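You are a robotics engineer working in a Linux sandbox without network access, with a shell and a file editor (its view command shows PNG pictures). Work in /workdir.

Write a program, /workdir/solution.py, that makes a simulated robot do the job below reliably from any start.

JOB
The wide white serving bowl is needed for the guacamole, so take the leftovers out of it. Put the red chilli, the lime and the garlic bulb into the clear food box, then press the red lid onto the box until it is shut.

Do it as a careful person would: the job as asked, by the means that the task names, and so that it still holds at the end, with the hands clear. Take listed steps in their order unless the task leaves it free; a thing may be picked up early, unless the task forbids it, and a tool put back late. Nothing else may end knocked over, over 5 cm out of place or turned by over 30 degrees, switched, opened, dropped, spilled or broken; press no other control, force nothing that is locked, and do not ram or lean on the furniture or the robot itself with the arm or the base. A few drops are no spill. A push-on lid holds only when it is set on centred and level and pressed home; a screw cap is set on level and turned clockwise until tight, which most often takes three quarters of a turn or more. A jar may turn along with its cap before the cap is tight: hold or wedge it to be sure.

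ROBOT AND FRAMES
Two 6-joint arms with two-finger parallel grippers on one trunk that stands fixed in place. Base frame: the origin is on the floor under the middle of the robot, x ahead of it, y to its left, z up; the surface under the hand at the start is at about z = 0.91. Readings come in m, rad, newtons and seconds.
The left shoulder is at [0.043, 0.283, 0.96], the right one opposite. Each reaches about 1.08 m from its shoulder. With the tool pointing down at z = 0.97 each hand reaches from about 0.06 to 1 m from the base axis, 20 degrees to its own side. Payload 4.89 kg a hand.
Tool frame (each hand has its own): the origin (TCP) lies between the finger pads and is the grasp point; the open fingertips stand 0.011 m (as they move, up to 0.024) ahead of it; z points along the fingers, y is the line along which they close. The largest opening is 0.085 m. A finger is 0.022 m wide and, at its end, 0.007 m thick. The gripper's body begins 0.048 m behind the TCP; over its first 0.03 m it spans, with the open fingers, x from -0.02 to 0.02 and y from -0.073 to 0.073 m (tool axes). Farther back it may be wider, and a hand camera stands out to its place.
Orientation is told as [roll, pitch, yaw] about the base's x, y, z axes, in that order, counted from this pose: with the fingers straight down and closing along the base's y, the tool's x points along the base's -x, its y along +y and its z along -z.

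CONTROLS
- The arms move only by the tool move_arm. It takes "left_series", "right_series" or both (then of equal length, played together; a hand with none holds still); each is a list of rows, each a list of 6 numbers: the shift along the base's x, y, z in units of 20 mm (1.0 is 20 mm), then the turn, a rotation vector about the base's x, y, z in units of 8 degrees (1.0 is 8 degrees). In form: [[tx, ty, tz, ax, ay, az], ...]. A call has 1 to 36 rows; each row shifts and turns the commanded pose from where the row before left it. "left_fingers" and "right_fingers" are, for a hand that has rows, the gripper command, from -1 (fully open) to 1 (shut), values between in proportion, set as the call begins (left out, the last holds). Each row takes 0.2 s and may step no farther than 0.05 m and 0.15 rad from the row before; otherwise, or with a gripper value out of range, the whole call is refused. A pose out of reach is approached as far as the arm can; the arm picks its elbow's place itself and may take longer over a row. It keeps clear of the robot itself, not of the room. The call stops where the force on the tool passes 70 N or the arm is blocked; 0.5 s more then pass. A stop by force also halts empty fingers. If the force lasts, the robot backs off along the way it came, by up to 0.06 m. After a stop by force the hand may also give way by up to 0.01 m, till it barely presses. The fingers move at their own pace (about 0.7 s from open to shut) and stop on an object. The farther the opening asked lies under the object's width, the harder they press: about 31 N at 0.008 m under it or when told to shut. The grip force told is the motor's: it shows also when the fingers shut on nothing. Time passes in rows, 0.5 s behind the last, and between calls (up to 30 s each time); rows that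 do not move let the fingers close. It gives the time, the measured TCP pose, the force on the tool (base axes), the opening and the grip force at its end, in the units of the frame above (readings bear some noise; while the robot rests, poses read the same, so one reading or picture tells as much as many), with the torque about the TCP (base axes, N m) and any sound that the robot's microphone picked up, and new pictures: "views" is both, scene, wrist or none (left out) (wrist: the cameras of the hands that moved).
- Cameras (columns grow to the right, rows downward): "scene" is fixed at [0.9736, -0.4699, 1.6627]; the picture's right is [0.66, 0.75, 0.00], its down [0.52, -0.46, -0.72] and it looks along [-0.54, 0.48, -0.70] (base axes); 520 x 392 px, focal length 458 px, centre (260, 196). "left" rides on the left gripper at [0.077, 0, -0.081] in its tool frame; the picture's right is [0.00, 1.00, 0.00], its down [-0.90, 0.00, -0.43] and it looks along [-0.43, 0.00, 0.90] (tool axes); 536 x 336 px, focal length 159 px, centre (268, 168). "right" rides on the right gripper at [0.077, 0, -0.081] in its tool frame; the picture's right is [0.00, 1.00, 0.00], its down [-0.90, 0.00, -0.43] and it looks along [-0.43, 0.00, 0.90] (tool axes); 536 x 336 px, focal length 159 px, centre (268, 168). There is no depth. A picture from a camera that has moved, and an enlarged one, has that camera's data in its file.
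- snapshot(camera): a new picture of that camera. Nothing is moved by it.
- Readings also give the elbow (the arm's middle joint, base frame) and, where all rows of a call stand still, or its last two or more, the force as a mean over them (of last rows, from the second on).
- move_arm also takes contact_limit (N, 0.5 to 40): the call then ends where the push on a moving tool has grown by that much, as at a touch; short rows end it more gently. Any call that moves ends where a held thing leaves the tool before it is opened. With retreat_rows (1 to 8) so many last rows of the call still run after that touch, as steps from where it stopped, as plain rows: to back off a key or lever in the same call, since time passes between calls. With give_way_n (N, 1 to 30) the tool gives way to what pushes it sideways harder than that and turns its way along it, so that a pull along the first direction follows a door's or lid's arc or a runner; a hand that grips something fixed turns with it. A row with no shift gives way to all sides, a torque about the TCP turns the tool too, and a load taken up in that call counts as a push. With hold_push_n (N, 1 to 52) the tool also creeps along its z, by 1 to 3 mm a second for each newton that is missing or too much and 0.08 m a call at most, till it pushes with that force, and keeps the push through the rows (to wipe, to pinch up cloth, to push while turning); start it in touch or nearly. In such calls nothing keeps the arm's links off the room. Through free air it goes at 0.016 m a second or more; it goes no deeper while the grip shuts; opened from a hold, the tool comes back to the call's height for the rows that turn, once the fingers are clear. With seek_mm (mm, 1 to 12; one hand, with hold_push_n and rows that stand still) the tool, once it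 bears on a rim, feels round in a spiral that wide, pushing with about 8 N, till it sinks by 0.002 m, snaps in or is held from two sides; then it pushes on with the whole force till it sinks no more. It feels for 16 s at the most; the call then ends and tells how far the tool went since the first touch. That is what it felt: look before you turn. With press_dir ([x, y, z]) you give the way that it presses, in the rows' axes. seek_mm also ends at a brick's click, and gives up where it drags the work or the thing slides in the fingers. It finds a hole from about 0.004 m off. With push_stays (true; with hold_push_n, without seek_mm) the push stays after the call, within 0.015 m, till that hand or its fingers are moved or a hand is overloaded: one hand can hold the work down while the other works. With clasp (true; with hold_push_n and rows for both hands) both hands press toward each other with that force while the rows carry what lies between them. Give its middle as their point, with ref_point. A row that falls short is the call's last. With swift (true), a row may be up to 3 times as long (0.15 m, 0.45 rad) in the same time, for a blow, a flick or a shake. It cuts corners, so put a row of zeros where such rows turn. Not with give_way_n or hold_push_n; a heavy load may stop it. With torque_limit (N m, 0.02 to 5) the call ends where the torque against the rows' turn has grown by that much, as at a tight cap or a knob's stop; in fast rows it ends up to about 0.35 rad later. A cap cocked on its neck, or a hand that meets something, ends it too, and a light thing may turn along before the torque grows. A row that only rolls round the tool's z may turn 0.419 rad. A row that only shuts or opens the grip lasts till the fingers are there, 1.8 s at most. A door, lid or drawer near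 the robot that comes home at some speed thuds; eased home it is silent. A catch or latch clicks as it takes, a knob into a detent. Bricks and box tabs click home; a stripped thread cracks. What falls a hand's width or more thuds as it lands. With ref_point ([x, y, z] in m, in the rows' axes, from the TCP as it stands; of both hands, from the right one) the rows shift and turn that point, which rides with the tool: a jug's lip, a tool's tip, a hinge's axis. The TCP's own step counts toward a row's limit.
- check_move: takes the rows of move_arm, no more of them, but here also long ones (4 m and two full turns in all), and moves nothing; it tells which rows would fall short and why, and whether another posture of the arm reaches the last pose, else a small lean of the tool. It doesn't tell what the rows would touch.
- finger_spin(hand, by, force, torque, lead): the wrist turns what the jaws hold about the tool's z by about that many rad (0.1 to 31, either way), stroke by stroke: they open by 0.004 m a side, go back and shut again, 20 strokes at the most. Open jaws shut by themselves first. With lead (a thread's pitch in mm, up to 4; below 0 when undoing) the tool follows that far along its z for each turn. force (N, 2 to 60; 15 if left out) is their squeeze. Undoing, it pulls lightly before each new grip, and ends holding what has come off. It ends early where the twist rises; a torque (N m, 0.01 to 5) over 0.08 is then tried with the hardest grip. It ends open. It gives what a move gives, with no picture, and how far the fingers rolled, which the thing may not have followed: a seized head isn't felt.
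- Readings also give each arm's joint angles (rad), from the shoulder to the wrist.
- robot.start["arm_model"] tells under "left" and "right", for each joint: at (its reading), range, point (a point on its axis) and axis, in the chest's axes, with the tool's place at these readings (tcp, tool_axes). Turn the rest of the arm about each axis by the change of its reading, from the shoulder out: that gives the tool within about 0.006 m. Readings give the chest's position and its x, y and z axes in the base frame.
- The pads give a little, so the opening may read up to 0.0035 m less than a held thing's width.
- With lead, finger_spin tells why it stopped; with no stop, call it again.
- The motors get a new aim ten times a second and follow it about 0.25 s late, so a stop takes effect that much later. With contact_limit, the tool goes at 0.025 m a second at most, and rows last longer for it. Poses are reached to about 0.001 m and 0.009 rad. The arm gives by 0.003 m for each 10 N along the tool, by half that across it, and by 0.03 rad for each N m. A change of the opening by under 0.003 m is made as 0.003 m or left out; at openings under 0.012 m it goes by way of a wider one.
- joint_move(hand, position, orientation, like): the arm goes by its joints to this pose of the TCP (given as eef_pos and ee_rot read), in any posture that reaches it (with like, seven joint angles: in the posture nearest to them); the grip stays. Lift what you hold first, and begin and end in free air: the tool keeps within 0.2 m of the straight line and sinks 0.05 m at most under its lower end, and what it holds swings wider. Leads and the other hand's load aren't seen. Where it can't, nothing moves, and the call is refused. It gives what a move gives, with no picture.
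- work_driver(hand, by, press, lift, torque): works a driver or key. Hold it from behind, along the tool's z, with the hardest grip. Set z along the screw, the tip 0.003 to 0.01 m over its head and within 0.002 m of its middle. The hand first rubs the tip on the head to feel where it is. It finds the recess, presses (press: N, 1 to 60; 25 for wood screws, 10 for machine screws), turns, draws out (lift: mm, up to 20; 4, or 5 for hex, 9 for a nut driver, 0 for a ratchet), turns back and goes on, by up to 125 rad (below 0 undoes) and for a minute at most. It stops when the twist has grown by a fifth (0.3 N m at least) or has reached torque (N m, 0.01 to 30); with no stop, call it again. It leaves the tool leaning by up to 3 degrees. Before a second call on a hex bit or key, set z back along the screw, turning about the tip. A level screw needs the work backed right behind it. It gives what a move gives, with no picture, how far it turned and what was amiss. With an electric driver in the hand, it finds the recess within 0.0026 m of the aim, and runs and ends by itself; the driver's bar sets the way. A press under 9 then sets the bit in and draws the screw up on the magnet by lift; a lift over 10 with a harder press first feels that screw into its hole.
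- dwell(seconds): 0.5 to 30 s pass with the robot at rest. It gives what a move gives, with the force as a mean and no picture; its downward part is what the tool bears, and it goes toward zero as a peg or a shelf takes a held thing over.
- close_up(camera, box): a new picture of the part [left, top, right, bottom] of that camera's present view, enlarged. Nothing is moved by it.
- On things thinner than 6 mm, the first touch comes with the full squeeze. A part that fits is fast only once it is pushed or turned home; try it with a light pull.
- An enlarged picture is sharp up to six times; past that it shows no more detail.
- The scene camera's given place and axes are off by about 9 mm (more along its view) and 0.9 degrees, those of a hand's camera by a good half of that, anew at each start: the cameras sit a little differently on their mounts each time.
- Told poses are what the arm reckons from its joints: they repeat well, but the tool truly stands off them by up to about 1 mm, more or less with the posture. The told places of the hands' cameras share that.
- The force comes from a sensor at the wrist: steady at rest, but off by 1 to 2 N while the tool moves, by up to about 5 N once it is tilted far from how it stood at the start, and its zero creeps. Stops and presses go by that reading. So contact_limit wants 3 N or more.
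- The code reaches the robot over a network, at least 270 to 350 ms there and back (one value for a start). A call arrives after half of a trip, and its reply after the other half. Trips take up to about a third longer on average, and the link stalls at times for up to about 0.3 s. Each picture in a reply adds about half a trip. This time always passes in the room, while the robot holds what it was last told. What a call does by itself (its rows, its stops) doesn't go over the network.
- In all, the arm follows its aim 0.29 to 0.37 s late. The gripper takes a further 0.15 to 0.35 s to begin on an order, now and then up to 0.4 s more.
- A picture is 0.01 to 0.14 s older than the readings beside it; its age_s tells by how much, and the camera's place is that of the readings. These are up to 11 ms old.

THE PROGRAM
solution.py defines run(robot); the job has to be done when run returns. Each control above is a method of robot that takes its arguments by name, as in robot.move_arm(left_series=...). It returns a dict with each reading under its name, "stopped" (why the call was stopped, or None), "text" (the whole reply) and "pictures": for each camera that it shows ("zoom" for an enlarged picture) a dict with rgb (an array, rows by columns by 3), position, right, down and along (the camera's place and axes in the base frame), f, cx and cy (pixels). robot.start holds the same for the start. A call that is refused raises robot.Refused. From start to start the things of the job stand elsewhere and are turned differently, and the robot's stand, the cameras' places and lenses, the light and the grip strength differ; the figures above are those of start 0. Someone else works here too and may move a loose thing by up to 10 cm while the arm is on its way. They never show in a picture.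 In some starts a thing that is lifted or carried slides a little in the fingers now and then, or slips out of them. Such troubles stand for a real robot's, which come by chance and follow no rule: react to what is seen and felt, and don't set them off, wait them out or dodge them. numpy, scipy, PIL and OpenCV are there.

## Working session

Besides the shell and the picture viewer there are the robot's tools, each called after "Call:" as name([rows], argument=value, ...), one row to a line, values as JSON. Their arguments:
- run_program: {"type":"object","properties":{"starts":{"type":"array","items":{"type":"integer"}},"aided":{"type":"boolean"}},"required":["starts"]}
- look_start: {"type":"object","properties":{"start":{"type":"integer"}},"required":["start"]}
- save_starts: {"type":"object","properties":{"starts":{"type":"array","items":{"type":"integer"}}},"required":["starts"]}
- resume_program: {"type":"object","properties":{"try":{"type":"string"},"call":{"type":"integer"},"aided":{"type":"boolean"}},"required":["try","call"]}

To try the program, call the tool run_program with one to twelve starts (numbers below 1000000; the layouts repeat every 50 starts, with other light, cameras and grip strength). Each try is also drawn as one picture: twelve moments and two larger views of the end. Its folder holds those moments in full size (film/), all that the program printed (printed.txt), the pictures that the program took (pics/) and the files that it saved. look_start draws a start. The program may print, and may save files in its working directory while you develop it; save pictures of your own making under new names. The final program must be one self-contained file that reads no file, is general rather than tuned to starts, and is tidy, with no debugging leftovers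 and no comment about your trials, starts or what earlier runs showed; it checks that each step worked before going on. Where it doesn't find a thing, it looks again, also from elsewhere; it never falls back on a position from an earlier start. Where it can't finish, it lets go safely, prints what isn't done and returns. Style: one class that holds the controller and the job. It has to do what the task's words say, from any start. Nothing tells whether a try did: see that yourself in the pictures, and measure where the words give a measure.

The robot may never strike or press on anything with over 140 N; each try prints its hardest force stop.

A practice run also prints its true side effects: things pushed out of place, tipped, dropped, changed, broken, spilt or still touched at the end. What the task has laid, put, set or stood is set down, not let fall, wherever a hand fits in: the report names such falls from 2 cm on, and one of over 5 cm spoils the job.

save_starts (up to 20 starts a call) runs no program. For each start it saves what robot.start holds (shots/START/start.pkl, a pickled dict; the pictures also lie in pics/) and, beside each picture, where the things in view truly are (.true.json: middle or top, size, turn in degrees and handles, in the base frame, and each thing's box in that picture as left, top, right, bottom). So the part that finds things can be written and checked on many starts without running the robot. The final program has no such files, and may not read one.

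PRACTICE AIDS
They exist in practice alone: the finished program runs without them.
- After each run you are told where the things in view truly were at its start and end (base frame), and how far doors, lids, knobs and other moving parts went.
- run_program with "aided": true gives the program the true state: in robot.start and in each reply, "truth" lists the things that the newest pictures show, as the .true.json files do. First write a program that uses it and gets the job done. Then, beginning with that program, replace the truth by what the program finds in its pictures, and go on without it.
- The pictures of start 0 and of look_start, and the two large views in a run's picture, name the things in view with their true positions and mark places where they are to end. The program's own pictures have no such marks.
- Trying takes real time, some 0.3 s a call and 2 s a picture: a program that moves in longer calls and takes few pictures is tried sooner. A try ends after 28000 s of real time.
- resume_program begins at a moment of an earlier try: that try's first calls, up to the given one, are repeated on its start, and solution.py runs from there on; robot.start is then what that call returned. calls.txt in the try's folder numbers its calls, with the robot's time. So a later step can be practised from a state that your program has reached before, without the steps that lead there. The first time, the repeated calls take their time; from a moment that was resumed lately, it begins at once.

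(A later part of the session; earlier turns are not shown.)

View /workdir/runs/021_start13/film.png

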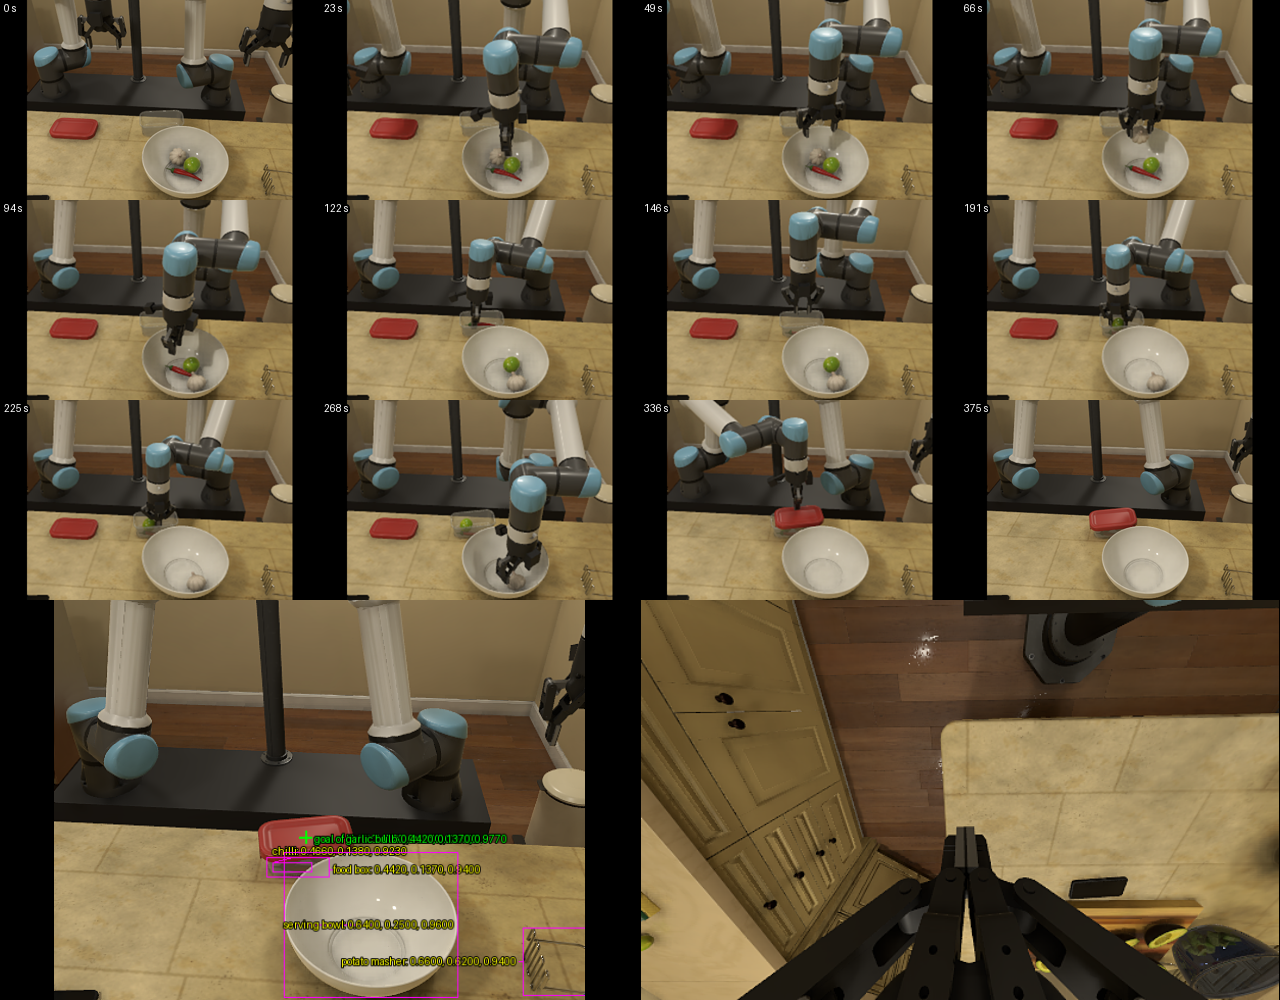

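```bash
cd /workdir && wc -l main.py && sed -n 1,420p main.py
```

```text
1329 main.py
"""Moves a chilli, a lime and a garlic bulb from a bowl into a clear box and presses its lid on.

Lengths are in metres and angles in radians; places are in the robot's base frame.
"""
from itertools import combinations, product
from types import SimpleNamespace as Record

import cv2
import numpy as np
from scipy.ndimage import binary_fill_holes
from scipy.optimize import least_squares
from scipy.spatial.transform import Rotation

UP = np.array([0.0, 0.0, 1.0])
COUNTER = 0.91
WORK_AREA = (0.30, 1.00, -0.62, 0.58)

# The robot.
SIDE = {"left": 1, "right": -1}
TOOL_DOWN = np.diag([-1.0, 1.0, -1.0])
ROW_SHIFT, ROW_TURN, MAX_ROWS = 0.02, np.radians(8), 36
ARM_SPAN, WRIST_ASIDE, WRIST_LINK, TOOL_LENGTH = 0.803, 0.134, 0.1, 0.242
MAX_OPENING, FINGER_STEP, GRIP_STIFFNESS = 0.085, 0.0031, 2400
TIP_AHEAD = ([0, 0.017, 0.034, 0.051, 0.068, 0.085], [0.0246, 0.0249, 0.0237, 0.0212, 0.0176, 0.0119])
FINGER_THICKNESS = ([0, 0.003, 0.007, 0.03, 0.046, 0.062], [0.0075, 0.0075, 0.013, 0.018, 0.031, 0.037])
CAMERA_ON_TOOL = np.array([0.077, 0.0, -0.081])
CLEAR_SIGHT = CAMERA_ON_TOOL - (0.02, 0, 0)
FINGER_HALF_WIDTH = 0.011

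# Things with a rounded rectangle for an outline: its half length, half width and corner radius,
# the height of the thing's origin, and the (inset, height) of the edges that form its silhouette.
SHAPES = {
    "box": Record(outline=(0.081, 0.045, 0.025), z=COUNTER + 0.058, levels=[(0, 0)]),
    "bowl": Record(outline=(0.1255, 0.1255, 0.1255), z=COUNTER + 0.0995, levels=[(0, 0)]),
    "lid": Record(outline=(0.0848, 0.0488, 0.030), z=COUNTER, levels=[(0, 0), (0, 0.013), (0.001, 0.0155), (0.003, 0.017)]),
}
# The inside of each vessel from floor to rim, as (distance outward from its outline, height).
INSIDES = {
    "box": np.array([(-0.045, 0.004), (-0.013, 0.004), (-0.0058, 0.061)]) + (0, COUNTER),
    "bowl": np.array([(-0.1255, 0.0077), (-0.0755, 0.0077), (-0.0665, 0.0125), (-0.0575, 0.019), (-0.0475, 0.029),
                      (-0.0275, 0.053), (-0.0175, 0.068), (-0.0045, 0.1)]) + (0, COUNTER),
}
BOX_FLOOR, BOX_RIM, BOWL_RIM = INSIDES["box"][0, 1], INSIDES["box"][-1, 1], INSIDES["bowl"][-1, 1]
LID_PANEL, LID_GRIP, LID_RIM_WIDTH, LID_OPENING, LID_FORCE = 0.013, 0.0432, 0.012, 0.024, 38
LID_SHUT = BOX_RIM - 0.010

# Each food is a chain of balls: (place along its axis, bow to the side, radius). The chilli's stem is at the high end.
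CHILLI = np.array([(-0.06, -0.008, 0.0012), (-0.042, -0.001, 0.0033), (-0.026, 0.0032, 0.0048), (-0.008, 0.006, 0.0065),
                   (0.014, 0.0043, 0.0081), (0.028, 0.0015, 0.0078), (0.036, -0.0015, 0.0085), (0.048, -0.001, 0.002), (0.06, -0.001, 0.0015)])
FOODS = {
    "chilli": np.column_stack([np.interp(np.linspace(-0.06, 0.06, 31), CHILLI[:, 0], column) for column in CHILLI.T]),
    "lime": np.array([(-0.008, 0, 0.0208), (-0.004, 0, 0.0232), (0, 0, 0.024), (0.004, 0, 0.0232), (0.008, 0, 0.0208)]),
    "garlic bulb": np.array([(0, 0, 0.026)]),
}
RADIUS = {name: chain[:, 2].max() for name, chain in FOODS.items()}
HALF_LENGTH = {name: chain[-1, 0] + chain[-1, 2] for name, chain in FOODS.items()}
CHILLI_RED_END, CHILLI_FLATNESS, GARLIC_NECK = 0.03, 0.36, 0.003
FOOD_PIXEL = 0.0007
KY, KB, KS, KD, KR = 0.3, 0.02, 0.012, 25, 0
APPROACH, GRASP_ROOM, RELEASE_GAP = 0.1, 0.005, 0.009
GRIP_FORCE = {"chilli": 5.5, "lime": 8, "garlic bulb": 8}
TUCKED = {"chilli": 0.024, "lime": 0.037}

# Poses (x, y to the hand's own side, height over the counter, yaw) from which the cameras are calibrated, and spare ones.
LOOKOUTS = (((0.56, 0.24, 0.26, -1.4), (0.52, 0.20, 0.19, 0), (0.56, 0.24, 0.21, 1.4)),
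            ((0.50, 0.34, 0.22, 0.7), (0.60, 0.30, 0.24, -0.7), (0.48, 0.24, 0.17, -1.6)))


class LeftoverPacker:
    """Controller, perception and job."""

    def __init__(self, robot):
        self.robot = robot
        self.reading = robot.start
        self.heard = ""
        self.aim = {hand: self.pose(hand) for hand in SIDE}
        chest = np.array(robot.start["chest position"])
        self.base = {hand: chest + robot.start["arm_model"][hand]["point"][0] for hand in SIDE}
        self.mount = {camera: np.zeros(6) for camera in SIDE}
        self.camera_axes = {hand: self.pose(hand)[1].T @ self.view(hand, robot.start["pictures"][hand]).axes for hand in SIDE}
        self.tone = {}
        self.things = {}
        self.foods = {}
        self.held = None
        self.undone = [*FOODS, "lid"]

    # ------------------------------------------------------------------ geometry

    @staticmethod
    def turn(vector):
        return Rotation.from_rotvec(vector).as_matrix()

    @staticmethod
    def turn_between(start, end):
        return Rotation.from_matrix(end @ start.T).as_rotvec()

    @staticmethod
    def unit(vectors):
        return vectors / np.maximum(np.linalg.norm(vectors, axis=-1, keepdims=True), 1e-9)

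    @staticmethod
    def heading(vector):
        return np.arctan2(vector[1], vector[0])

    def attitude(self, yaw, tilt=(0, 0, 0)):
        """Tool axes: fingers down, turned by yaw, then leaned by a level rotation vector."""
        return self.turn(np.array(tilt, float)) @ self.turn(yaw * UP) @ TOOL_DOWN

    def yaw_and_tilt(self, hand, position, axes):
        """The inverse of attitude, with the yaw counted within the range of the last joint."""
        tilt = self.unit(np.cross(UP, -axes[:, 2])) * np.arccos(np.clip(-axes[2, 2], -1, 1))
        yaw = self.heading((self.turn(-tilt) @ axes @ TOOL_DOWN)[:, 0])
        middle = self.middle_yaw(hand, position)
        return middle + (yaw - middle + np.pi) % (2 * np.pi) - np.pi, tilt

    def middle_yaw(self, hand, position):
        """The direction in which the arm points when its wrist is over this place."""
        out = position - self.base[hand]
        return self.heading(out) + SIDE[hand] * np.arcsin(min(1, WRIST_ASIDE / np.hypot(out[0], out[1])))

    def reaches(self, hand, position, axes):
        wrist = position - TOOL_LENGTH * axes[:, 2]
        middle = self.middle_yaw(hand, wrist)
        aside = np.array([-np.sin(middle), np.cos(middle), 0])
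        forearm_end = wrist + SIDE[hand] * WRIST_ASIDE * aside - WRIST_LINK * self.unit(np.cross(axes[:, 2], aside))
        span = np.linalg.norm(forearm_end - self.base[hand])
        return 0.2 < span < ARM_SPAN and axes[:2, 0] @ [np.cos(middle), np.sin(middle)] < 0.85

    def leaning_pose(self, hand, point, yaw, offset=np.zeros(3)):
        """The most upright pose in reach that puts the tool point `offset` at `point`."""
        middle = self.middle_yaw(hand, point)
        for lean in np.radians(np.arange(0, 41, 4)):
            axes = self.attitude(yaw, lean * np.array([np.sin(middle), -np.cos(middle), 0]))
            if self.reaches(hand, point - axes @ offset, axes):
                break
        return point - axes @ offset, axes

    @staticmethod
    def outline(half_length, half_width, radius, spacing=0.003):
        """Points round a rounded rectangle and their outward normals."""
        points, normals = [], []
        core = np.array([half_length, half_width]) - radius
        corners = core * [(1, 1), (-1, 1), (-1, -1), (1, -1), (1, 1)]
        for k in range(4):
            count = round(radius * np.pi / 2 / spacing)
            for angle in (k + (np.arange(count) + 0.5) / count) * np.pi / 2:
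                normals.append((np.cos(angle), np.sin(angle), 0))
                points.append((*corners[k], 0))
            count = round(np.linalg.norm(corners[k + 1] - corners[k]) / spacing)
            for step in range(count):
                normals.append((-np.sin(k * np.pi / 2), np.cos(k * np.pi / 2), 0))
                points.append((*(corners[k] + (corners[k + 1] - corners[k]) * (step + 0.5) / count), 0))
        return np.array(points) + radius * np.array(normals), np.array(normals)

    def outward(self, name, points, thing=None):
        """How far points lie outside a thing's outline, seen from above."""
        half_length, half_width, radius = SHAPES[name].outline
        thing = thing or self.things[name]
        over = np.abs(((points - thing.position) @ thing.axes)[..., :2]) - (half_length - radius, half_width - radius)
        return np.linalg.norm(np.maximum(over, 0), axis=-1) + np.minimum(over.max(-1), 0) - radius

    def vessel_at(self, point):
        return next((name for name in INSIDES if name in self.things and self.outward(name, point) < -0.006), None)

    def resting_height(self, name, point):
        """The height of a food's middle when it lies at this place."""
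        radius, vessel = RADIUS[name], self.vessel_at(point)
        if vessel != "bowl":
            return radius + (BOX_FLOOR if vessel else COUNTER)
        across = np.linspace(-radius, radius, 21)
        return (np.interp(self.outward("bowl", point) + across, *INSIDES["bowl"].T) + np.sqrt(np.maximum(radius ** 2 - across ** 2, 0))).max()

    @staticmethod
    def balls(name, food):
        return food.centre + FOODS[name][:, :2] @ [food.axis, food.bow], FOODS[name][:, 2]

    @staticmethod
    def carried(food, position, axes):
        """A food's pose, given in a frame, in the base frame."""
        return Record(centre=position + axes @ food.centre, axis=axes @ food.axis, bow=axes @ food.bow)

    @staticmethod
    def within(food, position, axes):
        """The inverse of carried."""
        return Record(centre=(food.centre - position) @ axes, axis=food.axis @ axes, bow=food.bow @ axes)

    @staticmethod
    def tip_ahead(opening):
        return np.interp(opening, *TIP_AHEAD)

    def hand_points(self, opening):
        """Points on the surface of the fingers, their links, the gripper's body and the camera, in the tool frame."""
        tip, points = self.tip_ahead(opening), []
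        for side, x in product((-1, 1), (-1, 0, 1)):
            for back in np.arange(0, 0.063, 0.005):
                points.append((x * 0.009, side * (opening / 2 + np.interp(back, *FINGER_THICKNESS)), tip - back))
            for back, out, half in ((0, 0, 0.011), (0, 0.007, 0.011), (0.015, 0.007, 0.011), (0.03, 0.007, 0.011),
                                    (0.042, 0.012, 0.0195), (0.056, 0.012, 0.0195)):
                points.append((x * half, side * (opening / 2 + out), tip - back))
            points += [(x * 0.01, side * 0.069, -0.07), (x * 0.037, side * 0.025, -0.08)]
            points.append(CAMERA_ON_TOOL + (x * 0.024, side * 0.024, 0.012))
        return np.array(points)

    def clearance(self, points, vessel, ignore=None):
        """Distance of points from the counter, the vessels and the foods; the work is done inside `vessel`."""
        height = points[..., 2]
        gap = height - COUNTER
        for name, profile in INSIDES.items():
            outward = self.outward(name, points)
            if name == vessel:
                along = self.unit(np.diff(profile, axis=0))
                free = ((height[..., None] - profile[:-1, 1]) * along[:, 0] - (outward[..., None] - profile[:-1, 0]) * along[:, 1]).min(-1)
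            else:
                free = outward
            gap = np.minimum(gap, np.maximum(free, height - profile[-1, 1]))
        return np.minimum(gap, self.food_clearance(points, ignore))

    def food_clearance(self, points, ignore):
        gap = np.full(points.shape[:-1], np.inf)
        for name, food in self.foods.items():
            if name != ignore:
                centres, radii = self.balls(name, food)
                for centre, radius in zip(centres[::2], radii[::2]):
                    gap = np.minimum(gap, np.linalg.norm(points - centre, axis=-1) - radius - GARLIC_NECK * (name == "garlic bulb"))
        return gap

    # ------------------------------------------------------------------ motion

    def pose(self, hand):
        axes = Rotation.from_euler("xyz", self.reading[hand + "_ee_rot"]).as_matrix() @ TOOL_DOWN
        return np.array(self.reading[hand + "_eef_pos"]), axes

    def opening(self, hand):
        return self.reading[hand + "_width"]

    def grip_force(self, hand):
        return self.reading[hand + "_finger_force"]

    def path(self, hand, goals, step):
        """Poses, one for each row, from the commanded pose through the goals."""
        poses = [self.aim[hand]]
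        for position, axes in goals:
            start = poses[-1][0]
            yaw0, tilt0 = self.yaw_and_tilt(hand, *poses[-1])
            yaw1, tilt1 = self.yaw_and_tilt(hand, position, axes)
            angle = abs(yaw1 - yaw0) + np.linalg.norm(tilt1 - tilt0)
            count = int(max(np.linalg.norm(position - start) / step, angle / 0.14)) + 1
            for part in np.arange(1, count + 1) / count:
                poses.append((start + part * (position - start), self.attitude(yaw0 + part * (yaw1 - yaw0), tilt0 + part * (tilt1 - tilt0))))
        return poses

    def play(self, paths, **options):
        """Runs the hands along their paths together; tells whether they came to the end."""
        length = max(len(poses) for poses in paths.values())
        paths = {hand: poses + poses[-1:] * (length - len(poses)) for hand, poses in paths.items()}
        for first in range(0, length - 1, MAX_ROWS):
            parts = {hand: poses[first:first + MAX_ROWS + 1] for hand, poses in paths.items()}
            series = {hand + "_series": [[*((b[0] - a[0]) / ROW_SHIFT).tolist(), *(self.turn_between(a[1], b[1]) / ROW_TURN).tolist()]
                                         for a, b in zip(poses, poses[1:])] for hand, poses in parts.items()}
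            self.reading = self.robot.move_arm(**series, **options)
            self.heard += " ".join(line for line in self.reading["text"].splitlines() if line.startswith("heard"))
            arrived = [self.follow_aim(hand, poses) for hand, poses in parts.items()]
            if self.reading["stopped"] or not all(arrived):
                return False
        return True

    def follow_aim(self, hand, poses):
        """Keeps track of the commanded pose, which after a stop lies as far along the path as the tool got."""
        position, axes = self.pose(hand)
        aim = poses[-1]
        if self.reading["stopped"]:
            k = min(range(len(poses) - 1), key=lambda k: np.linalg.norm(poses[k][0] + poses[k + 1][0] - 2 * position))
            way = self.unit(poses[k + 1][0] - poses[k][0])
            aim = (poses[k][0] + way * (way @ (position - poses[k][0])), poses[k + 1][1])
        near = np.linalg.norm(aim[0] - position) < 0.004 and np.linalg.norm(self.turn_between(aim[1], axes)) < 0.025
        self.aim[hand] = aim if near else (position, axes)
        return near

    def move(self, hand, *goals, step=0.04, opening=None, touch=None):
        """Moves through the goals; with `touch` it ends at a contact of that force."""
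        options = {} if touch is None else {"contact_limit": touch}
        if opening is not None:
            options[hand + "_fingers"] = float(np.clip(1 - 2 * opening / MAX_OPENING, -1, 1))
        return self.play({hand: self.path(hand, goals, step)}, **options)

    def shift(self, hand, offset, **options):
        return self.move(hand, (self.aim[hand][0] + offset, self.aim[hand][1]), **options)

    def set_fingers(self, hand, opening):
        self.move(hand, self.aim[hand], opening=opening)

    def trim(self, hand, tolerance):
        """Tries once more for the commanded pose if the measured one is off it."""
        (position, axes), now = self.aim[hand], self.pose(hand)
        if np.linalg.norm(now[0] - position) + 0.08 * np.linalg.norm(self.turn_between(now[1], axes)) > tolerance:
            self.aim[hand] = ((now[0] + position) / 2, self.turn(self.turn_between(now[1], axes) / 2) @ now[1])
            self.move(hand, (position, axes))

    def travel(self, hand, position, axes, **options):
        """Goes to a pose by a way on which the hand and its load pass over everything."""
        self.make_room(hand, position)
        goals, height = [], BOWL_RIM + (0.045 if self.held is None else 0.07)
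        if np.linalg.norm((position - self.aim[hand][0])[:2]) > 0.03 or np.linalg.norm(self.turn_between(axes, self.aim[hand][1])) > 0.3:
            for place, turned in (self.aim[hand], (position, axes)):
                raised = np.append(place[:2], max(place[2], height))
                upright = self.reaches(hand, raised, turned)
                goals.append((raised, turned) if upright else self.leaning_pose(hand, raised, self.yaw_and_tilt(hand, place, turned)[0]))
        return self.move(hand, *goals, (position, axes), **options)

    def parking(self, hand):
        return np.array([0.42, SIDE[hand] * 0.56, COUNTER + 0.28]), self.attitude(0)

    def park(self, hand):
        position, axes = self.aim[hand]
        if np.linalg.norm(position - self.parking(hand)[0]) > 0.02:
            raised = np.append(position[:2], max(position[2], BOWL_RIM + 0.07))
            self.move(hand, self.leaning_pose(hand, raised, self.yaw_and_tilt(hand, position, axes)[0]), self.parking(hand), step=0.045)

    def make_room(self, hand, position):
        """Parks the other hand if it stands near where this one is going."""
        other = "left" if hand == "right" else "right"
        if SIDE[other] * (self.aim[other][0][1] - position[1]) < 0.45:
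            self.park(other)

    def handiest(self, point, preferred):
        """The preferred hand, unless only the other one can work upright at this place."""
        upright = [hand for hand in SIDE if self.reaches(hand, point, self.attitude(self.middle_yaw(hand, point)))]
        if preferred in upright:
            return preferred
        return upright[0] if upright else min(SIDE, key=lambda hand: np.linalg.norm(point - self.base[hand]))

    # ------------------------------------------------------------------ cameras

    def view(self, camera, picture, mount=None):
        """A picture with its camera's pose, corrected for the error of the mount."""
        mount = self.mount[camera] if mount is None else mount
        axes = Rotation.from_matrix(np.column_stack([picture["right"], picture["down"], picture["along"]])).as_matrix()
        return Record(camera=camera, rgb=picture["rgb"], f=picture["f"], centre=np.array([picture["cx"], picture["cy"]]),
                      origin=picture["position"] + axes @ mount[:3], axes=axes @ self.turn(mount[3:]))

    @staticmethod
    def project(view, points):
        local = (points - view.origin) @ view.axes
        return view.centre + view.f * local[..., :2] / np.maximum(local[..., 2:], 1e-3)

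    def rays(self, view, pixels):
        flat = (pixels - view.centre) / view.f
        return self.unit(np.concatenate([flat, np.ones_like(flat[..., :1])], -1) @ view.axes.T)

    def on_plane(self, view, pixels, height):
        rays = self.rays(view, pixels)
        return view.origin + rays * (height - view.origin[2]) / rays[..., 2:]

    @staticmethod
    def sample(image, pixels):
        pixels = (pixels - 0.5).astype(np.float32)
        return cv2.remap(image, pixels[..., 0], pixels[..., 1], cv2.INTER_LINEAR)

    @staticmethod
    def grid(area, spacing, height):
        x, y = np.meshgrid(np.arange(*area[:2], spacing), np.arange(*area[2:], spacing), indexing="ij")
        return np.stack([x, y, np.full_like(x, height)], -1)

    @staticmethod
    def colours(rgb, blur):
        """Redness, yellowness and brightness as logarithms, which shade leaves the first two of unchanged."""
        logs = np.log(cv2.GaussianBlur(rgb.astype(np.float32), (0, 0), blur) + 6)
        return logs[..., 0] - logs[..., 1], logs[..., :2].mean(-1) - logs[..., 2], logs.mean(-1)

    def snapshot(self, hand):
        return self.robot.snapshot(camera=hand)["pictures"][hand]

    def close_up(self, hand, point, radius):
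        """An enlarged view of what lies within `radius` of a point."""
        whole = self.robot.start["pictures"][hand]
        size = np.array(whole["rgb"].shape[1::-1])
        position, axes = self.pose(hand)
        camera = Record(origin=position + axes @ CAMERA_ON_TOOL, axes=axes @ self.camera_axes[hand], f=whole["f"], centre=size / 2)
        pixels = self.project(camera, point + self.outline(radius, radius, radius, 0.02)[0])
        low, high = np.clip(pixels.min(0), 0, size), np.clip(pixels.max(0), 0, size)
        half = size / 2 * np.clip(((high - low) / size).max(), 1 / 6, 1)
        middle = np.clip((low + high) / 2, half, size - half)
        if half[0] > 0.42 * size[0]:
            return self.view(hand, self.snapshot(hand))
        reply = self.robot.close_up(camera=hand, box=[*(middle - half).tolist(), *(middle + half).tolist()])
        return self.view(hand, reply["pictures"]["zoom"])

    def look_down(self, hand, point, height, yaw=None, **options):
        """Brings the hand's camera over a point, by the least turn and lean that the arm's reach allows."""
        point = np.append(point[:2], height)
        now = self.yaw_and_tilt(hand, *self.aim[hand])[0]
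        middle = self.middle_yaw(hand, point)
        yaws = [np.clip(now, middle - 2.3, middle + 2.3) if yaw is None else yaw, *(middle + np.linspace(-2.3, 2.3, 11))]
        poses = [self.leaning_pose(hand, point, choice, CLEAR_SIGHT) for choice in yaws]
        costs = [abs(choice - yaws[0]) + 8 * np.arccos(min(1, -axes[2, 2])) for choice, (_, axes) in zip(yaws, poses)]
        return self.travel(hand, *poses[int(np.argmin(costs))], **options)

    def counter_texture(self, view, grid):
        """The fine pattern of the bare counter, seen from straight above, and where it is to be seen."""
        rgb = self.sample(view.rgb.astype(np.float32), self.project(view, grid))
        red, yellow, bright = self.colours(rgb, 1.5)
        tone = self.tone[view.camera]
        bare = (abs(red - tone.red) < 0.09) & (abs(yellow - tone.yellow) < 0.19) & (bright > tone.bright - 0.55)
        bare = cv2.erode(bare.astype(np.float32), np.ones((7, 7)))
        grey = np.log(rgb + 6).mean(-1)
        level = cv2.GaussianBlur(grey * bare, (0, 0), 4) / (cv2.GaussianBlur(bare, (0, 0), 4) + 1e-4)
        return np.clip(cv2.GaussianBlur(grey, (0, 0), 0.8) - level, -0.08, 0.08) * bare, bare

    @staticmethod
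    def match_patches(first, second, reach, half=14):
        """Rows of (cell in the first texture, matching cell in the second), to a fraction of a cell."""
        covered, edge, pairs = cv2.blur(first[1] * second[1], (2 * half + 1,) * 2), half + reach, []
        for i, j in product(*(range(edge, size - edge, half) for size in covered.shape)):
            if covered[i, j] < 0.9:
                continue
            fit = cv2.matchTemplate(second[0][i - edge:i + edge + 1, j - edge:j + edge + 1],
                                    first[0][i - half:i + half + 1, j - half:j + half + 1], cv2.TM_CCOEFF_NORMED)
            a, b = np.unravel_index(fit.argmax(), fit.shape)
            if fit[a, b] < 0.55 or not (0 < a < 2 * reach and 0 < b < 2 * reach):
                continue
```

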